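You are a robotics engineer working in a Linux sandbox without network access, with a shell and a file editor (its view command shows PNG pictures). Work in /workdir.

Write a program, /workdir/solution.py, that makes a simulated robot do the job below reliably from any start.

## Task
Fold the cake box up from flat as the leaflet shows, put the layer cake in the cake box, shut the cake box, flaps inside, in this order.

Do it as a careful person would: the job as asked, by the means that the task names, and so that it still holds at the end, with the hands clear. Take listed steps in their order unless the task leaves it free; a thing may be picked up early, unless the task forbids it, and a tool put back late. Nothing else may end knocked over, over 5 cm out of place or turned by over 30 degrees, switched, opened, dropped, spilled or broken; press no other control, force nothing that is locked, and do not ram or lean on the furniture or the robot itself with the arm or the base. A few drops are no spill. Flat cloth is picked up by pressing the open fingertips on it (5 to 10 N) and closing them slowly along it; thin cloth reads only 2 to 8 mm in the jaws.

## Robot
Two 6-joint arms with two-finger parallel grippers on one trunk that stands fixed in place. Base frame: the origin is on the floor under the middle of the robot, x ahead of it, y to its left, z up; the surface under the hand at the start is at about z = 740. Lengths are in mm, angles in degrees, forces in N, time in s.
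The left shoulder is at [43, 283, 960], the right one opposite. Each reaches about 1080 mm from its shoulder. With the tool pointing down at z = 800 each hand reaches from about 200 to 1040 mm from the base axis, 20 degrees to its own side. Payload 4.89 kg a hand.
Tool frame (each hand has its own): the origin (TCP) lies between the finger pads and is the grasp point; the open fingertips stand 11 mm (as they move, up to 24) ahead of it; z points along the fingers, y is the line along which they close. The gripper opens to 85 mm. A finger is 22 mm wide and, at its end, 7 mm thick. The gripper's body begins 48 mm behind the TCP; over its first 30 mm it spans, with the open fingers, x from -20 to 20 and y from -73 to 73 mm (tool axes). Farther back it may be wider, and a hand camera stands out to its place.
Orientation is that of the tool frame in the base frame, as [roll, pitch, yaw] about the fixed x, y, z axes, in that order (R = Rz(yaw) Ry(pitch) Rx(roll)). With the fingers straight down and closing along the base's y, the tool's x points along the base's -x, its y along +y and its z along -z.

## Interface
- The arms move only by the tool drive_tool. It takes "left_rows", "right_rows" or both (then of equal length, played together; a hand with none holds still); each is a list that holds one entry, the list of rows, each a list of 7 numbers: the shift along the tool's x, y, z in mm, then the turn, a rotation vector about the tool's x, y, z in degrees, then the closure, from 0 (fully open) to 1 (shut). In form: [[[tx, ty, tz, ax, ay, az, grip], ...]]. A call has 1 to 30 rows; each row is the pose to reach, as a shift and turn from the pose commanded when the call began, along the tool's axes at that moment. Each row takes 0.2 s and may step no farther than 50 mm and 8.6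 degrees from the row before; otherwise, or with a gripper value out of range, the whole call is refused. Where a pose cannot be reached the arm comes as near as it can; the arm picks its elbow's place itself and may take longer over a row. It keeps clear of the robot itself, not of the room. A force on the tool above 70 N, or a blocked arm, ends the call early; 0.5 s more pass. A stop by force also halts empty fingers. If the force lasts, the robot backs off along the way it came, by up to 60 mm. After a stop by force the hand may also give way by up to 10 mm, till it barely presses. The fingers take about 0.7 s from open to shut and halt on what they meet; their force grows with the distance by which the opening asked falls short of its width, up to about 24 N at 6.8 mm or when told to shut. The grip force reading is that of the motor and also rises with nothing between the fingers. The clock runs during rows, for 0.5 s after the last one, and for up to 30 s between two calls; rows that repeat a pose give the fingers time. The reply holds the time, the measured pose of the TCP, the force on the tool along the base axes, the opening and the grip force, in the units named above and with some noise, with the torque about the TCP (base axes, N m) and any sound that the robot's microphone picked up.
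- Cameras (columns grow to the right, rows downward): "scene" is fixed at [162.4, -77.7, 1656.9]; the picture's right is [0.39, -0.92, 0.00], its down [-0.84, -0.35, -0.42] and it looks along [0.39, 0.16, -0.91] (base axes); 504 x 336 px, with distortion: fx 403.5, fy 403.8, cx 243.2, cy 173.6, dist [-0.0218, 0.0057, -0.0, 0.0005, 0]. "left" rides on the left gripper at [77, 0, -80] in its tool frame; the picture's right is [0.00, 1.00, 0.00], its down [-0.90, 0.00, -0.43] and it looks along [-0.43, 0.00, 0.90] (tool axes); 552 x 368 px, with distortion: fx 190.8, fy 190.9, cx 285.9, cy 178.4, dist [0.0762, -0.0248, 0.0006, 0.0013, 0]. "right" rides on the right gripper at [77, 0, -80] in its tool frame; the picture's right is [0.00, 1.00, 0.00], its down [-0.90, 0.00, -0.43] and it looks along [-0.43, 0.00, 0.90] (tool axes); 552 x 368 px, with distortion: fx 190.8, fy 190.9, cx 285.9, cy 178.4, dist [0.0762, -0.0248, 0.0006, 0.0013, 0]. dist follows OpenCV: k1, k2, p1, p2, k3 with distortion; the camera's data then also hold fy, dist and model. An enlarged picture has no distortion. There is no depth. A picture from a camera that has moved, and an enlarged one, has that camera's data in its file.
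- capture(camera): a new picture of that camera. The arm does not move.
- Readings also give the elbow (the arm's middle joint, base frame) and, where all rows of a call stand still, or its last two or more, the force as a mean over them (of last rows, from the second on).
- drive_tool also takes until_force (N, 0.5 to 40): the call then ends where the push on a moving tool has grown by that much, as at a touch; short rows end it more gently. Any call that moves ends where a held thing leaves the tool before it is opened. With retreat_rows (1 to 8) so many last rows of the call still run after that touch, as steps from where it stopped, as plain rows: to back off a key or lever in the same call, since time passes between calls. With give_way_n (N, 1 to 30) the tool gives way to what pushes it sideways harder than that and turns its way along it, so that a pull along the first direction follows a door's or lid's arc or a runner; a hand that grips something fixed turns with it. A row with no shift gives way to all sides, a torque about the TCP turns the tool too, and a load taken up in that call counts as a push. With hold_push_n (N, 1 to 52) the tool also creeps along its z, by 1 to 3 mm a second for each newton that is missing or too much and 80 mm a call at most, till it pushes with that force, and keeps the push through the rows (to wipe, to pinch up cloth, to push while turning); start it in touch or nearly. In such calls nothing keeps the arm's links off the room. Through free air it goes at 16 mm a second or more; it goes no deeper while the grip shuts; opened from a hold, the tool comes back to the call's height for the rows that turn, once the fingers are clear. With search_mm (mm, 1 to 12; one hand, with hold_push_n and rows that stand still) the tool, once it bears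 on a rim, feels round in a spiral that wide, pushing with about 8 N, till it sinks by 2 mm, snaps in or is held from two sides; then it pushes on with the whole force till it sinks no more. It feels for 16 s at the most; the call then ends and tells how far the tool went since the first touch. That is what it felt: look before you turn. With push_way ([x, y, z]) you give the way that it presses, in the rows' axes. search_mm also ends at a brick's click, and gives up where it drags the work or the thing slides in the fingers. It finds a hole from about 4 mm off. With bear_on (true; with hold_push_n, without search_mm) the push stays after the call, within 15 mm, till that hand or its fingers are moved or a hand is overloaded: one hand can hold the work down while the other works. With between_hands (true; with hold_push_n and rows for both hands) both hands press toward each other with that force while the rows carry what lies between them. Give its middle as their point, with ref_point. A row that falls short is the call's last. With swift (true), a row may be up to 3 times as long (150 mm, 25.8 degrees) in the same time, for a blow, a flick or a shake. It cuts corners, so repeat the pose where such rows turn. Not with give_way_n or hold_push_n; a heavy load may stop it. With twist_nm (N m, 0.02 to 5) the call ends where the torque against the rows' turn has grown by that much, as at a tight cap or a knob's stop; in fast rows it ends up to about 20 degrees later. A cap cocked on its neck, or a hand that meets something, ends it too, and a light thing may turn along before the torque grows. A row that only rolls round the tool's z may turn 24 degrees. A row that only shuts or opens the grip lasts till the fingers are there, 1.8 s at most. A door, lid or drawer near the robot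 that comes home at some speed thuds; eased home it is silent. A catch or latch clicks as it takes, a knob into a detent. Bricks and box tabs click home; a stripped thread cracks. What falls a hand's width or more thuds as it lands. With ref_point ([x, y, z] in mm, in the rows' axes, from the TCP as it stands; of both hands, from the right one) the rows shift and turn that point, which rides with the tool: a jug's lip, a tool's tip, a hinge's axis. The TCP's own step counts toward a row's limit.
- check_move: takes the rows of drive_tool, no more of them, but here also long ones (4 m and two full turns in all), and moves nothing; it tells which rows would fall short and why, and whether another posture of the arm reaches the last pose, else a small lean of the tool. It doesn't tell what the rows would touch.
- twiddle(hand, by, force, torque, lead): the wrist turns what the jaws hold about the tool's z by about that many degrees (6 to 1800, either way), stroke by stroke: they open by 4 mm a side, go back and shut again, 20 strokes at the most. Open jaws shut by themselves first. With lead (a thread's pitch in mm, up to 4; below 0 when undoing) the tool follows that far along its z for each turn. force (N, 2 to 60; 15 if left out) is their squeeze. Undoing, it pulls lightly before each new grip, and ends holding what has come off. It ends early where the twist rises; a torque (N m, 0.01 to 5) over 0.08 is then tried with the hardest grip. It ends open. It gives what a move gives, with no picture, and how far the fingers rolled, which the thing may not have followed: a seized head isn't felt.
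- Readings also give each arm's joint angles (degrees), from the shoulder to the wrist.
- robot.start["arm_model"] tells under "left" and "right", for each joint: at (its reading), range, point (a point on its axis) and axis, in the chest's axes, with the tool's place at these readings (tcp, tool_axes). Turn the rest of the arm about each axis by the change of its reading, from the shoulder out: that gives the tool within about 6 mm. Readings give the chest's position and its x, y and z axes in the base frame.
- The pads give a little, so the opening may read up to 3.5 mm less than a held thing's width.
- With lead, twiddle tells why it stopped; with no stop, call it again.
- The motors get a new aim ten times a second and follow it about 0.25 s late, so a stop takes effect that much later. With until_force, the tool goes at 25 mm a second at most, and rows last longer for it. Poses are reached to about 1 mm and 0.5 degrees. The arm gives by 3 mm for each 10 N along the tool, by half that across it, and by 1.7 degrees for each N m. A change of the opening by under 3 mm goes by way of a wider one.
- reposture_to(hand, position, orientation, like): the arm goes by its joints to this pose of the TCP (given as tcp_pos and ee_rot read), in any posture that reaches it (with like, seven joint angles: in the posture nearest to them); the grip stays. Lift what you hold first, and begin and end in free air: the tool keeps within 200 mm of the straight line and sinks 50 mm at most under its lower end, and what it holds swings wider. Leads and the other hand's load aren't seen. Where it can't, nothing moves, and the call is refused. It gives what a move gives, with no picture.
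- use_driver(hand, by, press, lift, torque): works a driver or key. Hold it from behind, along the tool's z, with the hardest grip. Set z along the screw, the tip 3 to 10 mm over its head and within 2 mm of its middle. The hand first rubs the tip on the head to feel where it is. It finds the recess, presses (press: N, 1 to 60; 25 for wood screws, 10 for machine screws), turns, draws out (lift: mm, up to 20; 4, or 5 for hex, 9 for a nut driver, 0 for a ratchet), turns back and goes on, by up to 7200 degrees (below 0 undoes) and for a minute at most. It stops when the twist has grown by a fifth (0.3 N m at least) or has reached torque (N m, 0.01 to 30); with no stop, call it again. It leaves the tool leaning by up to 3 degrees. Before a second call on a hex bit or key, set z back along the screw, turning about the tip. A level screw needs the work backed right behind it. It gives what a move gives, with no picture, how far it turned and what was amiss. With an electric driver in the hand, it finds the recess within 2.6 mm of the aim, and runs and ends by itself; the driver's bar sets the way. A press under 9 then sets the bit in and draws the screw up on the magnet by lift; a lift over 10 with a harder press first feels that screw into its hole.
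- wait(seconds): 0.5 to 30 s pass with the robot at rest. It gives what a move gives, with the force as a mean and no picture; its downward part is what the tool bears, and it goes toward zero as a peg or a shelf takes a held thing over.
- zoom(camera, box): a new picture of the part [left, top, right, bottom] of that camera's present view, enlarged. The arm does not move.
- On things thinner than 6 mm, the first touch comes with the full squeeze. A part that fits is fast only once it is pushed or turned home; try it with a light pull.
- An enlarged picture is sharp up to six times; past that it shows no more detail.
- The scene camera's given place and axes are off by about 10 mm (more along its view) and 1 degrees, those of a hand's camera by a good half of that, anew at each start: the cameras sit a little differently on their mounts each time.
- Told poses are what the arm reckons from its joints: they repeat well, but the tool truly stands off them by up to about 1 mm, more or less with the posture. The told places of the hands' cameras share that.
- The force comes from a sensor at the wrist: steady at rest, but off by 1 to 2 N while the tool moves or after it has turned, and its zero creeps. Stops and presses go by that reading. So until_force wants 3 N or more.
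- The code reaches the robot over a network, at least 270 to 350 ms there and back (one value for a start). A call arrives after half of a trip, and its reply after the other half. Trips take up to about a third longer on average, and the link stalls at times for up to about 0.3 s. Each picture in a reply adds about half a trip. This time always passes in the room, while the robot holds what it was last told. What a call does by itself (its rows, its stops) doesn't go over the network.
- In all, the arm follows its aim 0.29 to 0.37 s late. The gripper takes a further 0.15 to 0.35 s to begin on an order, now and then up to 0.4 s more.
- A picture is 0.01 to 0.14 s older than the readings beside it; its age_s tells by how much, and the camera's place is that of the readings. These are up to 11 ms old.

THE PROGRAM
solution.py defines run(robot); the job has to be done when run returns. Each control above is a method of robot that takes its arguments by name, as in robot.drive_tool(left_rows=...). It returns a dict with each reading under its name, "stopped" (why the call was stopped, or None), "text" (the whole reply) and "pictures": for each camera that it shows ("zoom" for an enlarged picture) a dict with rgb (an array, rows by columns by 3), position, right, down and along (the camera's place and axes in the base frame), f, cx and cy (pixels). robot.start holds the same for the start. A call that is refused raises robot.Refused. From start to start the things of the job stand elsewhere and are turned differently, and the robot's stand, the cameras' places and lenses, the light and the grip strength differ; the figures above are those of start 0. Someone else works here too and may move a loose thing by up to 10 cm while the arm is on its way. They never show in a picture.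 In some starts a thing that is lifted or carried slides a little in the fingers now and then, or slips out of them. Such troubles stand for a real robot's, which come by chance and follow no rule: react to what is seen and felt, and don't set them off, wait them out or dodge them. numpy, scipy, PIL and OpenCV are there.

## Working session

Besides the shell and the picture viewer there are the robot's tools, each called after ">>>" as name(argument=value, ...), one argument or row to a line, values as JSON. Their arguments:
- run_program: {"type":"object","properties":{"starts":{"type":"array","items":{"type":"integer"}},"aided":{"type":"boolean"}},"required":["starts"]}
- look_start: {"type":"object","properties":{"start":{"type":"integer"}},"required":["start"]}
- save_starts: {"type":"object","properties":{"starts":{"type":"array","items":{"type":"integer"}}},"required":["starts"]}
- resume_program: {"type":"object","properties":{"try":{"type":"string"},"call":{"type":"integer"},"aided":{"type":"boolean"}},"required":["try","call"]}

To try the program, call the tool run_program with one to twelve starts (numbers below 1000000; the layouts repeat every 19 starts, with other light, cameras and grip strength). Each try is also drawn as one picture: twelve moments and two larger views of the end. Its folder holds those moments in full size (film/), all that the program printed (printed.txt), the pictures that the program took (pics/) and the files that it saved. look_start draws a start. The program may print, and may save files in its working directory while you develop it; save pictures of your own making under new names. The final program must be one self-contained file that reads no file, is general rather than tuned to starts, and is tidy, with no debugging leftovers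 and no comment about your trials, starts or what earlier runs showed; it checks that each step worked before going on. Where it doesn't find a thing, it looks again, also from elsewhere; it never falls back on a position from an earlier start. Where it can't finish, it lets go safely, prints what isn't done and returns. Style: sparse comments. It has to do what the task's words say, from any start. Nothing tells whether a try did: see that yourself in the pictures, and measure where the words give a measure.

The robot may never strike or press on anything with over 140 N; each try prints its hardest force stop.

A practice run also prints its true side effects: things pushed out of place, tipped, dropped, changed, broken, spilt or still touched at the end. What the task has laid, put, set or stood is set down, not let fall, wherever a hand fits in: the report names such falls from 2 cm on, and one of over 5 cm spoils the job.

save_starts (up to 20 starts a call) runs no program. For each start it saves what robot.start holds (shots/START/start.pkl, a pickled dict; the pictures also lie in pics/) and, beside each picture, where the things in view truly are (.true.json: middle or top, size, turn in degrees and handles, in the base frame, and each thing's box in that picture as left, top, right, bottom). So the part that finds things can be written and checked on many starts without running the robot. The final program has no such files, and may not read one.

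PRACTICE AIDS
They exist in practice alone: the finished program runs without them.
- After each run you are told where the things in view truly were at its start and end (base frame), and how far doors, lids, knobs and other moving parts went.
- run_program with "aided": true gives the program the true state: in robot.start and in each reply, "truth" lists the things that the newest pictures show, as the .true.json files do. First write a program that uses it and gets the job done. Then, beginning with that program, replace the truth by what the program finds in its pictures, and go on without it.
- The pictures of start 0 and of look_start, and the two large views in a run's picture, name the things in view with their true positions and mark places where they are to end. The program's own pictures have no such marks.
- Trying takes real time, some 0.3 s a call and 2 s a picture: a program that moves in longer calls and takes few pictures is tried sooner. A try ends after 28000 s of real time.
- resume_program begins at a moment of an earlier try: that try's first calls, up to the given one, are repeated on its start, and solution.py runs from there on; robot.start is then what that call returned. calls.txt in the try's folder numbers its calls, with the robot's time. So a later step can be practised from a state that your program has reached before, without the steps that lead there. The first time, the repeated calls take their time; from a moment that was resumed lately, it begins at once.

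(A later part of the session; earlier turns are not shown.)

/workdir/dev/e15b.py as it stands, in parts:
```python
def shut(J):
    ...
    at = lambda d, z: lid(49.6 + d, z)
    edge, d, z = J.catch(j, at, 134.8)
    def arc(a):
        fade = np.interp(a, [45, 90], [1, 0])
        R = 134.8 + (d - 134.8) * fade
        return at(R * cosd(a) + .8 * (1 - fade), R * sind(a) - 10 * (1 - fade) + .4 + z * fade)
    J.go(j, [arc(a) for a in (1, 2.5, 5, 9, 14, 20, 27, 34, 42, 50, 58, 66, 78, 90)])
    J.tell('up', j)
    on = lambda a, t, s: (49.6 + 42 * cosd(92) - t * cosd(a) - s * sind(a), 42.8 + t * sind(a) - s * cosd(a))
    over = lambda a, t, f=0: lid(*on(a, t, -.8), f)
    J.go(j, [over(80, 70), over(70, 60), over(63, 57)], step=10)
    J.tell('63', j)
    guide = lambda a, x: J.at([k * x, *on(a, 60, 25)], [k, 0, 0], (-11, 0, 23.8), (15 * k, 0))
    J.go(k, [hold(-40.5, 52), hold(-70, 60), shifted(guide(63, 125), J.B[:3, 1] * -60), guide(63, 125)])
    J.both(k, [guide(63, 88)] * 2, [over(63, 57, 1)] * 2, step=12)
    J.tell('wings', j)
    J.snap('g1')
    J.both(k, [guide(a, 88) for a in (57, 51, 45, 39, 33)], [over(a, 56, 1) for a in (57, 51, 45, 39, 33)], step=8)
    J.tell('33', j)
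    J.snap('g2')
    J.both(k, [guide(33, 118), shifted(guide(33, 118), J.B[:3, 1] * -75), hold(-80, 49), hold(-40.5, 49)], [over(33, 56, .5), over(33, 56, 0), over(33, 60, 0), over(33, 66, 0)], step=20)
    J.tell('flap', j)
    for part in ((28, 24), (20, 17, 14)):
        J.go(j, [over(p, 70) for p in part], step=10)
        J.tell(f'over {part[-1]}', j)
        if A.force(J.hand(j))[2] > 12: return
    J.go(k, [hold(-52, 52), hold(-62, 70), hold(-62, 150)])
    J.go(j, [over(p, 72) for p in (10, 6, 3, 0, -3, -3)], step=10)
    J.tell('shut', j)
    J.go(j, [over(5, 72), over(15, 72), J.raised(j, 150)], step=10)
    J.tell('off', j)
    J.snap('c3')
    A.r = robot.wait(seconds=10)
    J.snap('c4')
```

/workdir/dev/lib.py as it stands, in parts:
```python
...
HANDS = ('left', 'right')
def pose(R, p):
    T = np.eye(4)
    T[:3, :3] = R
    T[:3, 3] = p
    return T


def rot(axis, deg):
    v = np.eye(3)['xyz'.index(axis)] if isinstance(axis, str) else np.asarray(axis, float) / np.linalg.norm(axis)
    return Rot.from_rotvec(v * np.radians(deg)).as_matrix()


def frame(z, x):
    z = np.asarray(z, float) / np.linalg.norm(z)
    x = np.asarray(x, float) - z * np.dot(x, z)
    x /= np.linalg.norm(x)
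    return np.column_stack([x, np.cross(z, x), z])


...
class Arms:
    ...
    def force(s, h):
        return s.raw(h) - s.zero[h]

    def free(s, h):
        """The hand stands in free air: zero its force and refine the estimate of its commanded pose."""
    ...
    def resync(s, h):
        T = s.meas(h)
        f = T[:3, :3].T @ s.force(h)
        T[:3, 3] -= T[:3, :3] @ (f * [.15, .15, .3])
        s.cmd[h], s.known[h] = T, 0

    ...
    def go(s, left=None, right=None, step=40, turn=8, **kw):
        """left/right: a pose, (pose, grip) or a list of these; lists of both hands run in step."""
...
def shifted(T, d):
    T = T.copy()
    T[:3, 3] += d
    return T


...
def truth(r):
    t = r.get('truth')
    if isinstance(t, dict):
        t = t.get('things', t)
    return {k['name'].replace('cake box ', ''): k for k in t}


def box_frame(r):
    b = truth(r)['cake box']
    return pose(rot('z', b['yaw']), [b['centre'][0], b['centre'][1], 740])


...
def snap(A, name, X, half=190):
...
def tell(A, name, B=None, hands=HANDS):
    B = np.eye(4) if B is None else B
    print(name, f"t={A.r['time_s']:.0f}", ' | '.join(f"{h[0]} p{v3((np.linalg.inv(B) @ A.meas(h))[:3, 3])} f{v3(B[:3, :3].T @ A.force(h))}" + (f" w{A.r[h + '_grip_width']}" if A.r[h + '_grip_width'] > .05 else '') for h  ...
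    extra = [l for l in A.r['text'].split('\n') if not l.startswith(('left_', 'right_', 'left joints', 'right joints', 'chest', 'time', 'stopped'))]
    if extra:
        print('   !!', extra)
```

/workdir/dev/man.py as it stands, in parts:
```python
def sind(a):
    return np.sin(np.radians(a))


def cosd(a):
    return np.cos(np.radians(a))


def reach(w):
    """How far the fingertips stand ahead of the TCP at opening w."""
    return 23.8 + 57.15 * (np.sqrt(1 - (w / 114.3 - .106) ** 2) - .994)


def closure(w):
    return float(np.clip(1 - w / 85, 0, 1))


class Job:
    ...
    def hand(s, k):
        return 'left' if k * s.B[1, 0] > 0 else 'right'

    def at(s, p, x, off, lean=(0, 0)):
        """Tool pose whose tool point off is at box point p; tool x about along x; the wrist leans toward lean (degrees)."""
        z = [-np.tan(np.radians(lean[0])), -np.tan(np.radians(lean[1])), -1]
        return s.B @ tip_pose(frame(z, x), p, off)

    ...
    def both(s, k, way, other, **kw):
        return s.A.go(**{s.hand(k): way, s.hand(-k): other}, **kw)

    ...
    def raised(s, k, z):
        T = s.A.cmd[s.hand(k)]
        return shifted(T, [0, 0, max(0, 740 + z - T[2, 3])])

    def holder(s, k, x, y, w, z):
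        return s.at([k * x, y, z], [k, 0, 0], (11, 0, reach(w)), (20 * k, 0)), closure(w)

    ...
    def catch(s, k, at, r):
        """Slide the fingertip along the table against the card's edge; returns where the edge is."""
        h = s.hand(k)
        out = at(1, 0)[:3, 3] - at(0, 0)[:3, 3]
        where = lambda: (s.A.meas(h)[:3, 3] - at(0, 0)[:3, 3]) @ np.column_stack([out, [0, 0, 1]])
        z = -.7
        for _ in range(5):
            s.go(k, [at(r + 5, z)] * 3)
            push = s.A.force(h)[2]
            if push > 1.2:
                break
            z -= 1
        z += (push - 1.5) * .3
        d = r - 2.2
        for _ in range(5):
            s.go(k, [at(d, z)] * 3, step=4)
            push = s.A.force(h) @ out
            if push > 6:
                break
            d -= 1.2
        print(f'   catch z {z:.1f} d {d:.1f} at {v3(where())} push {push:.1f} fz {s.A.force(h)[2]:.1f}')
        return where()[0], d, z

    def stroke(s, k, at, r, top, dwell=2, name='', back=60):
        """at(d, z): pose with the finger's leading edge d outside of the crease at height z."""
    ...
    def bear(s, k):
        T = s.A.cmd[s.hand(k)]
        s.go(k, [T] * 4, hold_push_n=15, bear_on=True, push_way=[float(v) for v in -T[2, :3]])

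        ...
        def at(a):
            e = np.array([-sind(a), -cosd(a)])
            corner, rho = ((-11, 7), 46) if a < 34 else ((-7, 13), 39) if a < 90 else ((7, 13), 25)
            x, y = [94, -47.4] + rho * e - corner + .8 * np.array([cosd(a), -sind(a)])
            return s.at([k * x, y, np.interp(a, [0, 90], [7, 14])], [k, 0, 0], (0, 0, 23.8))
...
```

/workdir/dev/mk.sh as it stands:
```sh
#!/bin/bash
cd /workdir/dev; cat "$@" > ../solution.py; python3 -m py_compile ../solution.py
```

```bash
cd /workdir; cat > dev/e16a.py <<'E'

def precrease(J):
    robot, A = J.robot, J.A
    k = -1 if J.hand(-1) == 'left' else 1
    v = 1 if J.B[0, 1] < 0 else -1
    rear = lambda y0: lambda d, z: J.at([-k * 35, y0 + d, z], [0, v, 0], (-11 * v, 0, 23.8))
    J.both(k, [J.holder(k, 35, 113, 30, 10), J.holder(k, 45, 66, 20, 10), J.holder(k, 45, 66, 20, 4)], [rear(91.6)(120, 17), rear(91.6)(115, 8), rear(91.6)(100, 8)])
    for h in HANDS: A.free(h)
    J.bear(k)
    J.stroke(-k, rear(91.6), 93, 66, name='lid', back=None)
    J.both(k, [J.holder(k, 45, 66, 20, 12), J.holder(k, 66, -10, 20, 12), J.holder(k, 66, -10, 20, 5)], [A.cmd[J.hand(-k)]])
    A.free(J.hand(k))
    J.bear(k)
    J.go(-k, [rear(91.6)(22, 50), rear(91.6)(10, 20), rear(91.6)(7, 8)])
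    J.tell('down', -k)
    J.stroke(-k, rear(49.6), 43, 62, name='back', back=25)
    J.snap('p1')
    J.both(k, [J.holder(k, 66, -10, 20, 15), J.raised(k, 170)], [shifted(A.cmd[J.hand(-k)], J.B[:3, 1] * 30), shifted(J.raised(-k, 170), J.B[:3, 1] * 30)])
    J.tell('clear', k)


def cake(J):
    robot, A = J.robot, J.A
    k = -1 if J.hand(-1) == 'left' else 1
    r = robot.capture(camera='scene')
    J.B = box_frame(r)
    c = truth(r)['layer cake']
    C = lambda z: pose(frame([0, 0, -1], [cosd(c['yaw'] + 180), sind(c['yaw'] + 180), 0]), [*c['centre'][:2], z])
    zg = 757 + reach(52)
    A.go(left=shifted(A.cmd['left'], [0, 150, 50]), right=[(C(910), 0)])
    A.go(right=[C(zg)])
    A.go(right=[(C(zg), closure(49))])
    P = lambda z: J.at([0, 2, z], [-k, 0, 0], (0, 0, reach(52) + 5))
    A.go(right=[C(zg + 45), P(57), P(57), P(8), P(1.2), P(1.2)], step=25)
    A.go(right=[(P(1.2), closure(58))])
    A.go(right=[P(150)])
    J.snap('c1')
E
cat > dev/e16b.py <<'E'

def shut(J):
    robot, A = J.robot, J.A
    k = -1 if J.hand(-1) == 'left' else 1
    j = -k
    v = 1 if J.B[0, 1] < 0 else -1
    W = 50
    def on(b, l, t, s):
        a = 180 - b - l
        return 49.6 + 42 * cosd(b) - t * cosd(a) - s * sind(a), .8 + 42 * sind(b) + t * sind(a) - s * cosd(a)
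    def over(b, l, t=56, f=1, s=-.8, x=45.4):
        return J.at([j * x, *on(b, l, t, s)], rot('z', -j * 28 * f) @ [0, v, 0], (-11 * v, -j * v * W / 2, reach(W)), (15 * f * j, 0)), closure(W)
    guide = lambda b, l, x=88: (J.at([k * x, *on(b, l, 60, 25)], [k, 0, 0], (-11, 0, 23.8), (15 * k, 0)), 1)
    horn = lambda y, z: (J.at([k * 50, y, z], [0, v, 0], (11 * v, 0, 23.8)), 1)
    T, g = over(30, 48, 56, 0, -30)
    G = guide(38, 52, 135)[0]
    J.both(j, [(shifted(T, [0, 0, 95]), g), T, over(38, 52, 56, 0)], [(shifted(G, [0, 0, 95]), 1), G, G])
    for h in HANDS: A.free(h)
    J.tell('behind', j)
    J.both(k, [guide(38, 52)] * 2, [over(38, 52)] * 2, step=12)
    J.tell('wings', j)
    J.snap('g1')
    for way in ([(48, 55), (58, 63)], [(66, 71), (72, 76)]):
        J.both(k, [guide(*p) for p in way], [over(*p) for p in way], step=8)
        J.tell(f'{way[-1]}', j)
    J.snap('g2')
    G = guide(72, 76, 120)[0]
    J.both(k, [G, shifted(G, J.B[:3, 1] * -85), horn(-80, 49), horn(-38, 49)], [over(72, 76, f=.5)] + [over(72, 76, f=0)] * 3, step=20)
    J.tell('flap', j)
    J.go(j, [over(*p, f=0) for p in ((76, 78), (80, 80), (83, 81))], step=8)
    J.tell('in', j)
    if A.force(J.hand(j))[2] > 12: return
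    J.go(k, [horn(-52, 50), horn(-62, 70), horn(-62, 150)])
    J.go(j, [over(*p, f=0) for p in ((87, 84), (91, 88), (93, 91), (93, 91))], step=5)
    J.tell('shut', j)
    J.go(j, [shifted(A.cmd[J.hand(j)], [0, 0, 15]), J.raised(j, 150)], step=10)
    J.tell('off', j)
    J.snap('c3')
    A.r = robot.wait(seconds=10)
    J.snap('c4')
E
cat > dev/e16.py <<'E'

def run(robot):
    J = Job(robot)
    precrease(J)
    cake(J)
    shut(J)
E
sh dev/mk.sh lib.py man.py e16a.py e16b.py e16.py
```

```text
(no output)
```

>>> resume_program(
  try="028_start18",
  call=82,
  aided=true,
)

```text
start 18: the program ran to its end; ended at 277 s after 52 calls; force stops 0; side effects: none; picture: runs/029_start18/film.png
truly, at the start (base frame, mm): cake box middle [515.0, 159.0, 741.0], turned 94.0 degrees; layer cake middle [536.0, -103.0, 767.0], turned 105.0 degrees; cake box inside top [514.0, 159.0, 742.0], turned 94.0 degrees; cake board middle [536.0, -103.0, 746.0], turned 101.0 degrees; cake box left side middle [524.0, 47.0, 741.0], turned to -0.0 degrees (shut 90.0, open 0.0); cake box left front ear middle [598.0, 53.0, 741.0], turned to -0.0 degrees (shut 90.0, open 0.0); cake box right front ear middle [580.0, 276.0, 741.0], turned to -0.0 degrees (shut 90.0, open 0.0); cake box right side middle [506.0, 271.0, 741.0], turned to -0.0 degrees (shut 90.0, open 0.0); cake box left lid wing middle [383.0, 46.0, 741.0], turned to 0.0 degrees (shut 90.0, open 0.0); box leaflet middle [830.0, 229.0, 873.0], turned -84.0 degrees; cake box front wall middle [586.0, 164.0, 741.0], turned to -0.0 degrees (shut 90.0, open 0.0); cake box wall top middle [609.0, 166.0, 741.0], turned to -0.0 degrees (shut 90.0, open 0.0); cake box inner wall middle [632.0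, 168.0, 741.0], turned to -0.0 degrees (shut 90.0, open 0.0); cake box back wall middle [445.0, 153.0, 741.0], turned to 0.0 degrees (shut 90.0, open 0.0); cake box right lid wing middle [367.0, 250.0, 741.0], turned to 0.0 degrees (shut 90.0, open 0.0); cake box lid middle [378.0, 148.0, 741.0], turned to 0.0 degrees (shut 90.0, open 0.0)
truly, at the end (base frame, mm): cake box middle [536.0, 164.0, 741.0], turned 95.0 degrees; layer cake middle [533.0, 164.0, 757.0], turned 95.0 degrees; cake box inside top [534.0, 164.0, 742.0], turned 95.0 degrees; cake box left side middle [543.0, 74.0, 762.0], turned to 89.4 degrees (shut 90.0, open 0.0); cake box left front ear middle [588.0, 104.0, 762.0], turned to 89.6 degrees (shut 90.0, open 0.0); cake box wall top middle [583.0, 168.0, 783.0], turned to 92.4 degrees (shut 90.0, open 0.0); cake box inner wall middle [580.0, 168.0, 762.0], turned to 86.6 degrees (shut 90.0, open 0.0); cake box right front ear middle [578.0, 232.0, 762.0], turned to 89.6 degrees (shut 90.0, open 0.0); cake box front wall middle [585.0, 169.0, 762.0], turned to 89.3 degrees (shut 90.0, open 0.0); cake box right side middle [528.0, 255.0, 762.0], turned to 89.4 degrees (shut 90.0, open 0.0); cake box back wall middle [465.0, 159.0, 741.0], turned to 0.1 degrees (shut 90.0, open 0.0); cake box left lid wing middle [404.0, 55.0, 752.0], turned to 44.9 degrees (shut 90.0, open 0.0); cake box lid middle [398.0, 153.0, 741.0], turned to -0.1 degrees (shut 90.0, open 0.0); box leaflet middle [830.0, 229.0, 873.0], turned -84.0 degrees; cake box lid flap middle [345.0, 149.0, 757.0], turned to 64.1 degrees (shut 90.0, open 0.0); cake board middle [536.0, -103.0, 746.0], turned 101.0 degrees
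truly, parts that move: cake box left side turns from 90 (shut) to 0 (open) degrees: -0 at the start, -0 to 89.5 on the way, 89.4 at the end; cake box left front ear turns from 90 (shut) to 0 (open) degrees: -0 at the start, -0 to 89.6 on the way, 89.6 at the end; cake box right front ear turns from 90 (shut) to 0 (open) degrees: -0 at the start, -0 to 89.6 on the way, 89.6 at the end; cake box right side turns from 90 (shut) to 0 (open) degrees: -0 at the start, -0 to 89.5 on the way, 89.4 at the end; cake box left lid wing turns from 90 (shut) to 0 (open) degrees: 0 at the start, 0 to 89.9 on the way, 44.9 at the end; cake box front wall turns from 90 (shut) to 0 (open) degrees: -0 at the start, -0 to 89.3 on the way, 89.3 at the end; cake box wall top turns from 90 (shut) to 0 (open) degrees: -0 at the start, -0 to 92.7 on the way, 92.4 at the end; cake box inner wall turns from 90 (shut) to 0 (open) degrees: -0 at the start, -0 to 86.6 on the way, 86.6 at the end
   stop: stopped in row 4 (left hand): the held thing left the tool; the comman
   catch z -0.5 d 84.8 at [85.6 0.2] push 1.0 fz -0.4
lid top t=193 r p[-34.8 139.0 102.0] f[0.3 0.9 0.1] box 535,164,741 y95 t0 LS=90 RS=89 RE=90 FW=89 WT=92 IW=86 LW=45 RW=43 FL=64
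   stop: stopped in row 3 (left hand): the held thing left the tool; the comman
down t=200 r p[-35.3 110.6 32.4] f[-0.1 0.2 0.0] box 535,164,741 y95 t0 LS=89 RS=89 RE=90 FW=89 WT=92 IW=87 LW=45 RW=43 FL=64
   catch z 0.6 d 34.8 at [37.1 2.0] push 1.5 fz 2.4
back top t=213 r p[-34.6 80.0 55.8] f[0.2 0.5 0.1] box 536,164,741 y95 t0 LS=89 RS=89 RE=90 FW=89 WT=92 IW=87 LW=45 RW=43 FL=64
back rest t=215 r p[-35.0 93.3 39.9] f[0.5 -0.1 0.3] box 536,164,741 y95 t0 LS=89 RS=89 RE=90 FW=89 WT=92 IW=87 LW=45 RW=43 FL=64
  > p1 box 536,164,741 y95 t0 LS=89 RS=89 RE=90 FW=89 WT=92 IW=87 LW=45 RW=43 FL=64
clear t=218 l p[63.2 -9.7 168.1] f[0.4 0.1 -0.8] w19.6 box 536,164,741 y95 t0 LS=89 RS=89 RE=90 FW=89 WT=92 IW=87 LW=45 RW=43 FL=64
  > c1 box 536,164,741 y95 t0 LS=89 RS=89 RE=90 FW=89 WT=92 IW=87 LW=45 RW=43 FL=64
behind t=240 r p[-70.5 95.3 104.1] f[0.0 0.0 0.0] w50.8 box 536,164,741 y95 t0 LS=89 RS=89 RE=90 FW=89 WT=92 IW=87 LW=45 RW=43 FL=64
wings t=243 r p[-77.3 81.7 96.0] f[-0.8 -0.9 -0.6] w50.8 box 536,164,741 y95 t0 LS=89 RS=89 RE=90 FW=89 WT=92 IW=87 LW=45 RW=43 FL=64
  > g1 box 536,164,741 y95 t0 LS=89 RS=89 RE=90 FW=89 WT=92 IW=87 LW=45 RW=43 FL=64
(58, 63) t=246 r p[-77.6 41.8 98.4] f[-1.6 -1.2 -0.7] w50.8 box 536,164,741 y95 t0 LS=89 RS=89 RE=90 FW=89 WT=92 IW=87 LW=45 RW=43 FL=64
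(72, 76) t=248 r p[-77.0 14.5 84.4] f[-1.3 -1.4 -0.5] w50.8 box 536,164,741 y95 t0 LS=89 RS=89 RE=90 FW=89 WT=92 IW=87 LW=45 RW=43 FL=64
  > g2 box 536,164,741 y95 t0 LS=89 RS=89 RE=90 FW=89 WT=92 IW=87 LW=45 RW=43 FL=64
flap t=255 r p[-70.3 26.1 92.4] f[-0.6 -1.5 0.4] w50.8 box 536,164,741 y95 t0 LS=89 RS=89 RE=90 FW=89 WT=92 IW=87 LW=45 RW=43 FL=64
in t=256 r p[-70.4 12.3 79.5] f[-0.3 -0.5 0.5] w50.8 box 536,164,741 y95 t0 LS=89 RS=89 RE=90 FW=89 WT=92 IW=87 LW=45 RW=43 FL=64
shut t=261 r p[-70.4 2.7 60.8] f[-0.4 -1.4 0.1] w50.8 box 536,164,741 y95 t0 LS=89 RS=89 RE=90 FW=89 WT=92 IW=87 LW=45 RW=43 FL=64
off t=264 r p[-70.3 2.8 150.1] f[-0.5 -0.6 0.3] w50.8 box 536,164,741 y95 t0 LS=89 RS=89 RE=90 FW=89 WT=92 IW=87 LW=45 RW=43 FL=64
  > c3 box 536,164,741 y95 t0 LS=89 RS=89 RE=90 FW=89 WT=92 IW=87 LW=45 RW=43 FL=64
  > c4 box 536,164,741 y95 t0 LS=89 RS=89 RE=90 FW=89 WT=92 IW=87 LW=45 RW=43 FL=64
```

```bash
cd /workdir; python3 - <<'E'
s=open('dev/e16a.py').read()
s=s.replace("""[rear(91.6)(120, 17), rear(91.6)(115, 8), rear(91.6)(100, 8)])
    for h in HANDS: A.free(h)
    J.bear(k)
""","""[rear(91.6)(130, 17), rear(91.6)(130, 8)])
    for h in HANDS: A.free(h)
    J.bear(k)
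    J.tell('held', k)
    J.go(-k, [rear(91.6)(100, 8)])
""")
s=s.replace("""    J.both(k, [J.holder(k, 45, 66, 20, 12), J.holder(k, 66, -10, 20, 12), J.holder(k, 66, -10, 20, 5)], [A.cmd[J.hand(-k)]])
""","""    J.go(-k, [rear(91.6)(80, 60), rear(91.6)(100, 45)])
    J.go(k, [J.holder(k, 45, 66, 20, 12), J.holder(k, 66, -10, 20, 12), J.holder(k, 66, -10, 20, 5)])
""")
s=s.replace("""    J.go(-k, [rear(91.6)(22, 50), rear(91.6)(10, 20), rear(91.6)(7, 8)])
""","""    J.tell('held', k)
    J.go(-k, [rear(91.6)(50, 35), rear(91.6)(15, 18), rear(91.6)(7, 8)])
""")
s=s.replace("""    J.both(k, [J.holder(k, 66, -10, 20, 15), J.raised(k, 170)], [shifted(A.cmd[J.hand(-k)], J.B[:3, 1] * 30), shifted(J.raised(-k, 170), J.B[:3, 1] * 30)])
""","""    J.go(-k, [shifted(A.cmd[J.hand(-k)], J.B[:3, 1] * 40), shifted(J.raised(-k, 170), J.B[:3, 1] * 40)])
    J.go(k, [J.holder(k, 66, -10, 20, 15), J.raised(k, 170)])
""")
open('dev/e16a.py','w').write(s)
E
sh dev/mk.sh lib.py man.py e16a.py e16b.py e16.py
```

```text
(no output)
```

>>> resume_program(
  try="028_start18",
  call=82,
  aided=true,
)

```text
start 18: the program ran to its end; ended at 280 s after 55 calls; force stops 0; side effects: none; picture: runs/030_start18/film.png
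truly, at the start (base frame, mm): cake box middle [515.0, 159.0, 741.0], turned 94.0 degrees; layer cake middle [536.0, -103.0, 767.0], turned 105.0 degrees; cake box inside top [514.0, 159.0, 742.0], turned 94.0 degrees; cake board middle [536.0, -103.0, 746.0], turned 101.0 degrees; cake box left side middle [524.0, 47.0, 741.0], turned to -0.0 degrees (shut 90.0, open 0.0); cake box left front ear middle [598.0, 53.0, 741.0], turned to -0.0 degrees (shut 90.0, open 0.0); cake box right front ear middle [580.0, 276.0, 741.0], turned to -0.0 degrees (shut 90.0, open 0.0); cake box right side middle [506.0, 271.0, 741.0], turned to -0.0 degrees (shut 90.0, open 0.0); cake box left lid wing middle [383.0, 46.0, 741.0], turned to 0.0 degrees (shut 90.0, open 0.0); box leaflet middle [830.0, 229.0, 873.0], turned -84.0 degrees; cake box front wall middle [586.0, 164.0, 741.0], turned to -0.0 degrees (shut 90.0, open 0.0); cake box wall top middle [609.0, 166.0, 741.0], turned to -0.0 degrees (shut 90.0, open 0.0); cake box inner wall middle [632.0, 168.0, 741.0], turned to -0.0 degrees (shut 90.0, open 0.0); cake box back wall middle [445.0, 153.0, 741.0], turned to 0.0 degrees (shut 90.0, open 0.0); cake box right lid wing middle [367.0, 250.0, 741.0], turned to 0.0 degrees (shut 90.0, open 0.0); cake box lid middle [378.0, 148.0, 741.0], turned to 0.0 degrees (shut 90.0, open 0.0)
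truly, at the end (base frame, mm): cake box middle [536.0, 164.0, 741.0], turned 94.0 degrees; layer cake middle [534.0, 164.0, 757.0], turned 94.0 degrees; cake box inside top [534.0, 164.0, 742.0], turned 94.0 degrees; cake box left side middle [542.0, 73.0, 762.0], turned to 89.4 degrees (shut 90.0, open 0.0); cake box wall top middle [583.0, 167.0, 783.0], turned to 92.4 degrees (shut 90.0, open 0.0); cake box left front ear middle [588.0, 103.0, 762.0], turned to 89.6 degrees (shut 90.0, open 0.0); cake box inner wall middle [580.0, 167.0, 762.0], turned to 86.6 degrees (shut 90.0, open 0.0); cake box front wall middle [585.0, 167.0, 762.0], turned to 89.3 degrees (shut 90.0, open 0.0); cake box right side middle [529.0, 255.0, 762.0], turned to 89.4 degrees (shut 90.0, open 0.0); cake box back wall middle [465.0, 159.0, 741.0], turned to 0.1 degrees (shut 90.0, open 0.0); cake box left lid wing middle [403.0, 56.0, 752.0], turned to 44.8 degrees (shut 90.0, open 0.0); cake box lid middle [398.0, 154.0, 741.0], turned to -0.1 degrees (shut 90.0, open 0.0); box leaflet middle [830.0, 229.0, 873.0], turned -84.0 degrees; cake box lid flap middle [345.0, 150.0, 756.0], turned to 64.1 degrees (shut 90.0, open 0.0); cake board middle [536.0, -103.0, 746.0], turned 101.0 degrees; cake box right lid wing middle [389.0, 252.0, 751.0], turned to 43.2 degrees (shut 90.0, open 0.0)
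truly, parts that move: cake box left side turns from 90 (shut) to 0 (open) degrees: -0 at the start, -0 to 89.5 on the way, 89.4 at the end; cake box left front ear turns from 90 (shut) to 0 (open) degrees: -0 at the start, -0 to 89.6 on the way, 89.6 at the end; cake box right front ear turns from 90 (shut) to 0 (open) degrees: -0 at the start, -0 to -0 on the way, -0 at the end; cake box right side turns from 90 (shut) to 0 (open) degrees: -0 at the start, -0 to 89.5 on the way, 89.4 at the end; cake box left lid wing turns from 90 (shut) to 0 (open) degrees: 0 at the start, 0 to 45 on the way, 44.8 at the end; cake box front wall turns from 90 (shut) to 0 (open) degrees: -0 at the start, -0 to 89.3 on the way, 89.3 at the end; cake box wall top turns from 90 (shut) to 0 (open) degrees: -0 at the start, -0 to 92.5 on the way, 92.4 at the end; cake box inner wall turns from 90 (shut) to 0 (open) degrees: -0 at the start, -0 to 86.6 on the way, 86.6 at the end
[1.1 0.9 7.8] w21.2 box 534,163,741 y94 t0 LS=90 RS=90 FW=89 WT=92 IW=86 LW=45 RW=43 FL=64
   catch z -0.5 d 84.8 at [86.3 0.3] push 3.2 fz 2.9
lid top t=194 r p[-35.3 139.2 101.4] f[0.0 0.0 -0.5] box 534,163,741 y94 t0 LS=90 RS=89 FW=89 WT=92 IW=86 LW=45 RW=43 FL=64
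   stop: stopped in row 4 (left hand): the held thing left the tool; the comman
held t=201 l p[63.0 -8.8 27.2] f[0.3 4.2 20.3] w20.8 box 535,163,741 y94 t0 LS=89 RS=89 FW=89 WT=92 IW=87 LW=45 RW=43 FL=64
down t=203 r p[-35.1 109.6 32.2] f[0.1 0.6 -0.3] box 535,163,741 y94 t0 LS=89 RS=89 FW=89 WT=92 IW=87 LW=45 RW=43 FL=64
   catch z 0.4 d 34.8 at [37.1 2.2] push 3.1 fz 3.9
back top t=216 r p[-35.3 78.8 55.5] f[0.8 0.9 -0.3] box 536,164,741 y94 t0 LS=89 RS=89 FW=89 WT=92 IW=87 LW=45 RW=43 FL=64
back rest t=217 r p[-35.0 92.2 39.4] f[-0.1 0.0 0.0] box 536,164,741 y94 t0 LS=89 RS=89 FW=89 WT=92 IW=87 LW=45 RW=43 FL=64
  > p1 box 536,164,741 y94 t0 LS=89 RS=89 FW=89 WT=92 IW=87 LW=45 RW=43 FL=64
clear t=222 l p[62.8 -8.3 168.8] f[0.4 -0.5 0.4] w20.0 box 536,164,741 y94 t0 LS=89 RS=89 FW=89 WT=92 IW=87 LW=45 RW=43 FL=64
  > c1 box 536,164,741 y94 t0 LS=89 RS=89 FW=89 WT=92 IW=87 LW=45 RW=43 FL=64
behind t=245 r p[-70.2 94.7 103.3] f[0.0 0.0 0.0] w50.4 box 536,164,741 y94 t0 LS=89 RS=89 FW=89 WT=92 IW=87 LW=45 RW=43 FL=64
wings t=247 r p[-77.6 81.7 96.5] f[-0.7 -0.9 0.0] w50.4 box 536,164,741 y94 t0 LS=89 RS=89 FW=89 WT=92 IW=87 LW=45 RW=43 FL=64
  > g1 box 536,164,741 y94 t0 LS=89 RS=89 FW=89 WT=92 IW=87 LW=45 RW=43 FL=64
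(58, 63) t=250 r p[-77.5 42.2 98.7] f[-1.2 -0.4 -0.3] w50.4 box 536,164,741 y94 t0 LS=89 RS=89 FW=89 WT=92 IW=87 LW=45 RW=43 FL=64
(72, 76) t=252 r p[-76.9 13.5 84.4] f[-1.1 -1.1 0.3] w50.4 box 536,164,741 y94 t0 LS=89 RS=89 FW=89 WT=92 IW=87 LW=45 RW=43 FL=64
  > g2 box 536,164,741 y94 t0 LS=89 RS=89 FW=89 WT=92 IW=87 LW=45 RW=43 FL=64
flap t=258 r p[-70.4 26.3 92.7] f[-0.5 -0.6 0.1] w50.4 box 536,164,741 y94 t0 LS=89 RS=89 FW=89 WT=92 IW=87 LW=45 RW=43 FL=64
in t=260 r p[-70.2 12.4 80.0] f[-0.4 -0.6 0.7] w50.4 box 536,164,741 y94 t0 LS=89 RS=89 FW=89 WT=92 IW=87 LW=45 RW=43 FL=64
shut t=264 r p[-70.6 2.4 60.7] f[-0.5 -0.3 0.5] w50.4 box 536,164,741 y94 t0 LS=89 RS=89 FW=89 WT=92 IW=87 LW=45 RW=43 FL=64
off t=267 r p[-70.5 2.4 150.1] f[-0.5 -0.4 0.5] w50.4 box 536,164,741 y94 t0 LS=89 RS=89 FW=89 WT=92 IW=87 LW=45 RW=43 FL=64
  > c3 box 536,164,741 y94 t0 LS=89 RS=89 FW=89 WT=92 IW=87 LW=45 RW=43 FL=64
  > c4 box 536,164,741 y94 t0 LS=89 RS=89 FW=89 WT=92 IW=87 LW=45 RW=43 FL=64
```

```bash
cd /workdir; head -n 4 runs/030_start18/printed.txt | cut -c1-200; python3 - <<'E'
s=open('dev/e16a.py').read()
s=s.replace("""    J.both(k, [J.holder(k, 35, 113, 30, 10), J.holder(k, 45, 66, 20, 10), J.holder(k, 45, 66, 20, 4)], [rear(91.6)(130, 17), rear(91.6)(130, 8)])
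""","""    A.zero['left'] = np.zeros(3); A.zero['right'] = np.zeros(3); A.resync(J.hand(k))
    J.go(k, [J.holder(k, 35, 113, 30, 25)])
    J.tell('lifted', k)
    A.free(J.hand(k))
    J.both(k, [J.holder(k, 45, 66, 20, 20), J.holder(k, 45, 66, 20, 5)], [rear(91.6)(130, 17), rear(91.6)(130, 8)])
    J.tell('over', k)
""")
s=s.replace("J.holder(k, 45, 66, 20, 12), J.holder(k, 66, -10, 20, 12)","J.holder(k, 45, 66, 20, 22), J.holder(k, 66, -10, 20, 22)")
s=s.replace("""    J.tell('held', k)
    J.go(-k, [rear(91.6)(100, 8)])""","""    J.tell('held', k)
    assert np.linalg.norm(box_frame(A.r)[:2, 3] - J.B[:2, 3]) < 4
    J.go(-k, [rear(91.6)(100, 8)])""")
s=s.replace("""    J.tell('clear', k)
""","""    J.tell('clear', k)
    assert truth(robot.capture(camera='scene'))['back wall']['now'] > 15
""")
open('dev/e16a.py','w').write(s)
E
sh dev/mk.sh lib.py man.py e16a.py e16b.py e16.py
```

```text
   stop: stopped in row 4 (left hand): the held thing left the tool; the comman
held t=180 l p[41.7 66.1 27.3] f[1.1 0.9 7.8] w21.2 box 534,163,741 y94 t0 LS=90 RS=90 FW=89 WT=92 IW=86 LW=45 RW=43 FL=64
   catch z -0.5 d 84.8 at [86.3 0.3] push 3.2 fz 2.9
lid top t=194 r p[-35.3 139.2 101.4] f[0.0 0.0 -0.5] box 534,163,741 y94 t0 LS=90 RS=89 FW=89 WT=92 IW=86 LW=45 RW=43 FL=64
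```

>>> resume_program(
  try="028_start18",
  call=82,
  aided=true,
)

```text
start 18: the program crashed; ended at 212 s after 22 calls; force stops 0; side effects: none; picture: runs/031_start18/film.png
truly, at the start (base frame, mm): cake box middle [515.0, 159.0, 741.0], turned 94.0 degrees; layer cake middle [536.0, -103.0, 767.0], turned 105.0 degrees; cake box inside top [514.0, 159.0, 742.0], turned 94.0 degrees; cake board middle [536.0, -103.0, 746.0], turned 101.0 degrees; cake box left side middle [524.0, 47.0, 741.0], turned to -0.0 degrees (shut 90.0, open 0.0); cake box left front ear middle [598.0, 53.0, 741.0], turned to -0.0 degrees (shut 90.0, open 0.0); cake box right front ear middle [580.0, 276.0, 741.0], turned to -0.0 degrees (shut 90.0, open 0.0); cake box right side middle [506.0, 271.0, 741.0], turned to -0.0 degrees (shut 90.0, open 0.0); cake box left lid wing middle [383.0, 46.0, 741.0], turned to 0.0 degrees (shut 90.0, open 0.0); box leaflet middle [830.0, 229.0, 873.0], turned -84.0 degrees; cake box front wall middle [586.0, 164.0, 741.0], turned to -0.0 degrees (shut 90.0, open 0.0); cake box wall top middle [609.0, 166.0, 741.0], turned to -0.0 degrees (shut 90.0, open 0.0); cake box inner wall middle [632.0, 168.0, 741.0], turned to -0.0 degrees (shut 90.0, open 0.0); cake box back wall middle [445.0, 153.0, 741.0], turned to 0.0 degrees (shut 90.0, open 0.0); cake box right lid wing middle [367.0, 250.0, 741.0], turned to 0.0 degrees (shut 90.0, open 0.0); cake box lid middle [378.0, 148.0, 741.0], turned to 0.0 degrees (shut 90.0, open 0.0)
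truly, at the end (base frame, mm): cake box middle [595.0, 208.0, 741.0], turned 117.0 degrees; layer cake middle [536.0, -103.0, 767.0], turned 105.0 degrees; cake box lid flap middle [430.0, 125.0, 779.0], turned to 63.2 degrees (shut 90.0, open 0.0); cake box right side middle [554.0, 290.0, 762.0], turned to 89.4 degrees (shut 90.0, open 0.0); cake box wall top middle [638.0, 230.0, 783.0], turned to 92.4 degrees (shut 90.0, open 0.0); cake box right lid wing middle [429.0, 235.0, 762.0], turned to 43.1 degrees (shut 90.0, open 0.0); cake box back wall middle [532.0, 176.0, 741.0], turned to 0.0 degrees (shut 90.0, open 0.0); cake box lid middle [474.0, 147.0, 752.0], turned to 13.5 degrees (shut 90.0, open 0.0); cake box inner wall middle [635.0, 228.0, 762.0], turned to 86.6 degrees (shut 90.0, open 0.0); cake box front wall middle [640.0, 231.0, 762.0], turned to 89.3 degrees (shut 90.0, open 0.0); cake box left lid wing middle [518.0, 59.0, 763.0], turned to 44.7 degrees (shut 90.0, open 0.0); cake box left side middle [636.0, 127.0, 762.0], turned to 89.4 degrees (shut 90.0, open 0.0); cake board middle [536.0, -103.0, 746.0], turned 101.0 degrees; box leaflet middle [830.0, 229.0, 873.0], turned -84.0 degrees
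truly, parts that move: cake box left side turns from 90 (shut) to 0 (open) degrees: -0 at the start, -0 to 89.5 on the way, 89.4 at the end; cake box left front ear turns from 90 (shut) to 0 (open) degrees: -0 at the start, -0 to -0 on the way, -0 at the end; cake box right front ear turns from 90 (shut) to 0 (open) degrees: -0 at the start, -0 to -0 on the way, -0 at the end; cake box right side turns from 90 (shut) to 0 (open) degrees: -0 at the start, -0 to 89.5 on the way, 89.4 at the end; cake box left lid wing turns from 90 (shut) to 0 (open) degrees: 0 at the start, 0 to 45 on the way, 44.7 at the end; cake box front wall turns from 90 (shut) to 0 (open) degrees: -0 at the start, -0 to 89.3 on the way, 89.3 at the end; cake box wall top turns from 90 (shut) to 0 (open) degrees: -0 at the start, -0 to 92.5 on the way, 92.4 at the end; cake box inner wall turns from 90 (shut) to 0 (open) degrees: -0 at the start, -0 to 86.6 on the way, 86.6 at the end
   stop: stopped in row 1 (left hand): the held thing left the tool; the comman
lifted t=178 l p[32.1 112.1 49.6] f[-1.7 -3.3 -5.0] w30.0 box 518,159,741 y95 t0 LS=90 RS=90 FW=89 WT=92 IW=86 LW=45 RW=43 FL=64
over t=180 l p[43.1 66.3 31.5] f[-0.2 0.3 0.1] w20.0 box 518,159,741 y95 t0 LS=90 RS=90 FW=89 WT=92 IW=86 LW=45 RW=43 FL=64
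held t=182 l p[43.0 65.7 27.4] f[1.6 2.6 21.1] w20.8 box 518,159,741 y95 t0 LS=90 RS=90 FW=89 WT=92 IW=86 LW=45 RW=43 FL=64
   catch z -0.5 d 90.8 at [93.1 0.3] push 8.5 fz 3.4
lid top t=189 r p[-35.0 141.5 103.5] f[-0.6 5.0 -1.0] box 520,160,741 y95 t0 LS=90 RS=90 FW=89 WT=92 IW=86 LID=65 LW=45 RW=43 FL=28
held t=194 l p[66.0 -9.0 27.6] f[-0.0 5.3 19.9] w20.4 box 520,161,741 y95 t0 LS=90 RS=90 FW=89 WT=92 IW=86 LID=29 LW=45 RW=43 FL=51
down t=196 r p[-38.1 113.1 31.2] f[-8.9 13.0 2.0] box 586,196,741 y111 t0 LS=90 RS=90 FW=89 WT=92 IW=87 LID=6 LW=45 RW=43 FL=87
   catch z 1.4 d 40.8 at [45.3 0.3] push 15.4 fz 1.7
back top t=203 r p[-38.3 84.3 61.0] f[-13.0 16.1 7.6] box 598,210,741 y117 t0 LS=89 RS=89 FW=89 WT=92 IW=87 LID=26 LW=45 RW=43 FL=68
back rest t=205 r p[-34.6 97.4 42.9] f[-0.4 -0.3 -0.1] box 598,210,741 y117 t0 LS=89 RS=89 FW=89 WT=92 IW=87 LID=13 LW=45 RW=43 FL=73
  > p1 box 598,210,741 y117 t0 LS=89 RS=89 FW=89 WT=92 IW=87 LID=13 LW=45 RW=43 FL=73
   stop: stopped in row 3 (left hand): the held thing left the tool; the comman
clear t=211 l p[64.5 -8.2 170.3] f[-0.2 -0.5 0.2] w20.0 box 595,208,741 y117 t0 LS=89 RS=89 FW=89 WT=92 IW=87 LID=14 LW=45 RW=43 FL=63
Traceback (most recent call last):
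  File "solution.py", line 473, in run
    precrease(J)
    ~~~~~~~~~^^^
  File "solution.py", line 411, in precrease
    assert truth(robot.capture(camera='scene'))['back wall']['now'] > 15
           ^^^^^^^^^^^^^^^^^^^^^^^^^^^^^^^^^^^^^^^^^^^^^^^^^^^^^^^^^^^^^
AssertionError
```

```bash
cd /workdir; python3 - <<'E'
s=open('dev/man.py').read()
s=s.replace("""        d = r - 2.2
        for _ in range(5):""","""        d = r - 2.2
        for _ in range(8):""").replace("d -= 1.2","d -= 1.2 if push > 3.5 else 2.2")
open('dev/man.py','w').write(s)
s=open('dev/e16a.py').read()
open('dev/e17a.py','w').write('\n'+s[s.index('def cake'):])
s=open('dev/e15b.py').read()
s=s.replace("""    J.tell('63', j)
""","""    J.tell('63', j)
    assert np.linalg.norm(box_frame(A.r)[:2, 3] - J.B[:2, 3]) < 8
""")
open('dev/e15b.py','w').write(s)
E
cat > dev/e17.py <<'E'

def run(robot):
    J = Job(robot)
    for h in HANDS: J.A.free(h)
    cake(J)
    shut(J)
E
sh dev/mk.sh lib.py man.py e17a.py e15b.py e17.py
```

```text
(no output)
```

>>> resume_program(
  try="028_start18",
  call=84,
  aided=true,
)

```text
start 18: the program ran to its end; ended at 254 s after 34 calls; force stops 0; side effects: none; picture: runs/032_start18/film.png
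truly, at the start (base frame, mm): cake box middle [515.0, 159.0, 741.0], turned 94.0 degrees; layer cake middle [536.0, -103.0, 767.0], turned 105.0 degrees; cake box inside top [514.0, 159.0, 742.0], turned 94.0 degrees; cake board middle [536.0, -103.0, 746.0], turned 101.0 degrees; cake box left side middle [524.0, 47.0, 741.0], turned to -0.0 degrees (shut 90.0, open 0.0); cake box left front ear middle [598.0, 53.0, 741.0], turned to -0.0 degrees (shut 90.0, open 0.0); cake box right front ear middle [580.0, 276.0, 741.0], turned to -0.0 degrees (shut 90.0, open 0.0); cake box right side middle [506.0, 271.0, 741.0], turned to -0.0 degrees (shut 90.0, open 0.0); cake box left lid wing middle [383.0, 46.0, 741.0], turned to 0.0 degrees (shut 90.0, open 0.0); box leaflet middle [830.0, 229.0, 873.0], turned -84.0 degrees; cake box front wall middle [586.0, 164.0, 741.0], turned to -0.0 degrees (shut 90.0, open 0.0); cake box wall top middle [609.0, 166.0, 741.0], turned to -0.0 degrees (shut 90.0, open 0.0); cake box inner wall middle [632.0, 168.0, 741.0], turned to -0.0 degrees (shut 90.0, open 0.0); cake box back wall middle [445.0, 153.0, 741.0], turned to 0.0 degrees (shut 90.0, open 0.0); cake box right lid wing middle [367.0, 250.0, 741.0], turned to 0.0 degrees (shut 90.0, open 0.0); cake box lid middle [378.0, 148.0, 741.0], turned to 0.0 degrees (shut 90.0, open 0.0)
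truly, at the end (base frame, mm): cake box middle [519.0, 159.0, 741.0], turned 95.0 degrees; layer cake middle [517.0, 158.0, 757.0], turned 95.0 degrees; cake box inside top [517.0, 159.0, 742.0], turned 95.0 degrees; cake box lid flap middle [466.0, 155.0, 855.0], turned to 50.4 degrees (shut 90.0, open 0.0); cake box left side middle [526.0, 68.0, 762.0], turned to 89.2 degrees (shut 90.0, open 0.0); cake box left lid wing middle [440.0, 53.0, 807.0], turned to -38.4 degrees (shut 90.0, open 0.0); cake box wall top middle [566.0, 163.0, 783.0], turned to 92.3 degrees (shut 90.0, open 0.0); cake box lid middle [441.0, 153.0, 802.0], turned to 79.9 degrees (shut 90.0, open 0.0); cake box inner wall middle [563.0, 163.0, 762.0], turned to 86.7 degrees (shut 90.0, open 0.0); cake box front wall middle [568.0, 163.0, 762.0], turned to 89.3 degrees (shut 90.0, open 0.0); cake box right side middle [511.0, 250.0, 762.0], turned to 89.2 degrees (shut 90.0, open 0.0); cake box back wall middle [450.0, 154.0, 749.0], turned to 23.0 degrees (shut 90.0, open 0.0); cake box right lid wing middle [424.0, 251.0, 807.0], turned to -39.8 degrees (shut 90.0, open 0.0); cake board middle [536.0, -103.0, 746.0], turned 101.0 degrees; box leaflet middle [830.0, 229.0, 873.0], turned -84.0 degrees
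truly, parts that move: cake box left side turns from 90 (shut) to 0 (open) degrees: -0 at the start, -0 to 89.5 on the way, 89.2 at the end; cake box left front ear turns from 90 (shut) to 0 (open) degrees: -0 at the start, -0 to -0 on the way, -0 at the end; cake box right front ear turns from 90 (shut) to 0 (open) degrees: -0 at the start, -0 to -0 on the way, -0 at the end; cake box right side turns from 90 (shut) to 0 (open) degrees: -0 at the start, -0 to 89.5 on the way, 89.2 at the end; cake box left lid wing turns from 90 (shut) to 0 (open) degrees: 0 at the start, -78.5 to 45 on the way, -38.4 at the end; cake box front wall turns from 90 (shut) to 0 (open) degrees: -0 at the start, -0 to 89.3 on the way, 89.3 at the end; cake box wall top turns from 90 (shut) to 0 (open) degrees: -0 at the start, -0 to 92.5 on the way, 92.3 at the end; cake box inner wall turns from 90 (shut) to 0 (open) degrees: -0 at the start, -0 to 86.7 on the way, 86.7 at the end
  > c1 box 518,159,741 y95 t0 LS=90 RS=90 FW=89 WT=92 IW=86 LW=45 RW=43 FL=64
hold t=204 l p[54.7 -52.2 66.9] f[1.1 2.8 21.2] box 519,160,742 y95 t1 LS=90 RS=90 FW=89 WT=92 IW=86 BW=-2 LW=45 RW=43 FL=76
   catch z -0.6 d 130.4 at [133.5 0.3] push 8.1 fz 3.4
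up t=213 r p[-70.4 62.2 146.5] f[0.8 -0.1 0.1] w50.4 box 520,159,742 y95 t1 LS=90 RS=90 FW=89 WT=92 IW=86 BW=53 LID=50 LW=45 RW=43 FL=65
63 t=215 r p[-70.4 34.7 115.5] f[0.2 -0.3 0.9] w50.4 box 520,159,741 y95 t0 LS=90 RS=89 FW=89 WT=92 IW=86 BW=33 LID=97 LW=45 RW=43 FL=65
wings t=221 r p[-77.5 21.5 108.0] f[-0.8 -0.8 -1.1] w50.4 box 520,159,741 y95 t0 LS=89 RS=89 FW=89 WT=92 IW=86 BW=30 LID=98 LW=45 RW=43 FL=65
  > g1 box 520,159,741 y95 t0 LS=89 RS=89 FW=89 WT=92 IW=86 BW=30 LID=98 LW=45 RW=43 FL=65
33 t=225 r p[-76.9 0.9 87.9] f[-0.6 -1.1 0.0] w50.4 box 520,159,741 y95 t0 LS=89 RS=89 FW=89 WT=92 IW=86 BW=32 LID=114 LW=37 RW=37 FL=65
  > g2 box 520,159,741 y95 t0 LS=89 RS=89 FW=89 WT=92 IW=86 BW=32 LID=114 LW=37 RW=37 FL=65
flap t=231 r p[-70.2 4.2 100.8] f[0.3 -0.4 -0.4] w50.4 box 520,159,741 y95 t0 LS=89 RS=89 FW=89 WT=92 IW=86 BW=32 LID=110 LW=35 RW=35 FL=64
over 24 t=232 r p[-70.4 -3.8 93.8] f[0.5 0.4 1.9] w50.8 box 520,159,741 y95 t0 LS=89 RS=89 FW=89 WT=92 IW=86 BW=34 LID=114 LW=30 RW=30 FL=64
over 14 t=234 r p[-70.0 -8.3 85.5] f[1.2 -1.6 8.7] w50.8 box 520,159,741 y95 t0 LS=89 RS=89 FW=89 WT=92 IW=86 BW=35 LID=120 LW=-16 RW=-16 FL=64
shut t=238 r p[-70.7 -13.9 62.9] f[0.2 -3.8 4.0] w50.8 box 519,159,741 y95 t0 LS=89 RS=89 FW=89 WT=92 IW=87 BW=34 LID=135 LW=-78 RW=-78 FL=36
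off t=241 r p[-70.1 -12.3 150.4] f[-0.1 -0.5 -0.9] w50.4 box 519,159,741 y95 t0 LS=89 RS=89 FW=89 WT=92 IW=87 BW=34 LID=134 LW=-78 RW=-78 FL=42
  > c3 box 519,159,741 y95 t0 LS=89 RS=89 FW=89 WT=92 IW=87 BW=34 LID=133 LW=-77 RW=-77 FL=45
  > c4 box 519,159,741 y95 t0 LS=89 RS=89 FW=89 WT=92 IW=87 BW=23 LID=80 LW=-38 RW=-40 FL=50
```

```bash
cd /workdir; sed -n 85,100p runs/032_start18/calls.txt | tr '\n' ';'; python3 - <<'E'
s=open('dev/e15b.py').read()
a=s.index("    def arc(a):"); b=s.index("    on = lambda")
s=s[:a]+"""    arc = lambda a: at(np.interp(a, [5, 30], [d, edge - 1.2]) * cosd(a), np.interp(a, [5, 30], [d, edge - 1.2]) * sind(a) + z + .4 - np.interp(a, [30, 80], [0, 1.5]))
    for part in ((1, 2.5, 5, 9, 14, 20), (27, 34, 42, 50), (58, 66, 75, 84)):
        J.go(j, [arc(a) for a in part])
        J.tell(f'up {part[-1]}', j)
"""+s[b:]
s=s.replace("[over(80, 70), over(70, 60), over(63, 57)]","[over(88, 82), over(80, 70), over(70, 60), over(63, 55)]")
s=s.replace("over(63, 57, 1)","over(63, 55, 1)").replace("[over(a, 56, 1) for a in","[over(a, 55 + (63 - a) / 8, 1) for a in")
s=s.replace("[over(33, 56, .5), over(33, 56, 0), over(33, 60, 0), over(33, 66, 0)]","[over(33, 59, .5), over(33, 60, 0), over(33, 61, 0), over(33, 62, 0)]")
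s=s.replace("over(p, 70)","over(p, 63)").replace("over(p, 72)","over(p, 64)").replace("over(5, 72), over(15, 72)","over(5, 64), over(15, 64)")
s=s.replace("""    J.snap('g2')
""","""    J.snap('g2')
    assert min(truth(A.r)[n + ' lid wing']['now'] for n in HANDS) > 75
""")
open('dev/e15b.py','w').write(s)
E
cat > dev/e17.py <<'E'

def run(robot):
    J = Job(robot)
    for h in HANDS: J.A.free(h)
    shut(J)
E
sh dev/mk.sh lib.py man.py e15b.py e17.py
```

```text
85 178.9 s capture;86 182.7 s drive_tool;87 184.6 s drive_tool;88 186.9 s drive_tool;89 191.5 s drive_tool;90 192.9 s drive_tool;91 194.7 s drive_tool;92 195.0 s capture;93 195.6 s zoom;94 202.2 s drive_tool;95 204.2 s drive_tool;96 205.8 s drive_tool;97 207.6 s drive_tool;98 209.2 s drive_tool;99 213.0 s drive_tool;100 215.1 s drive_tool;
```

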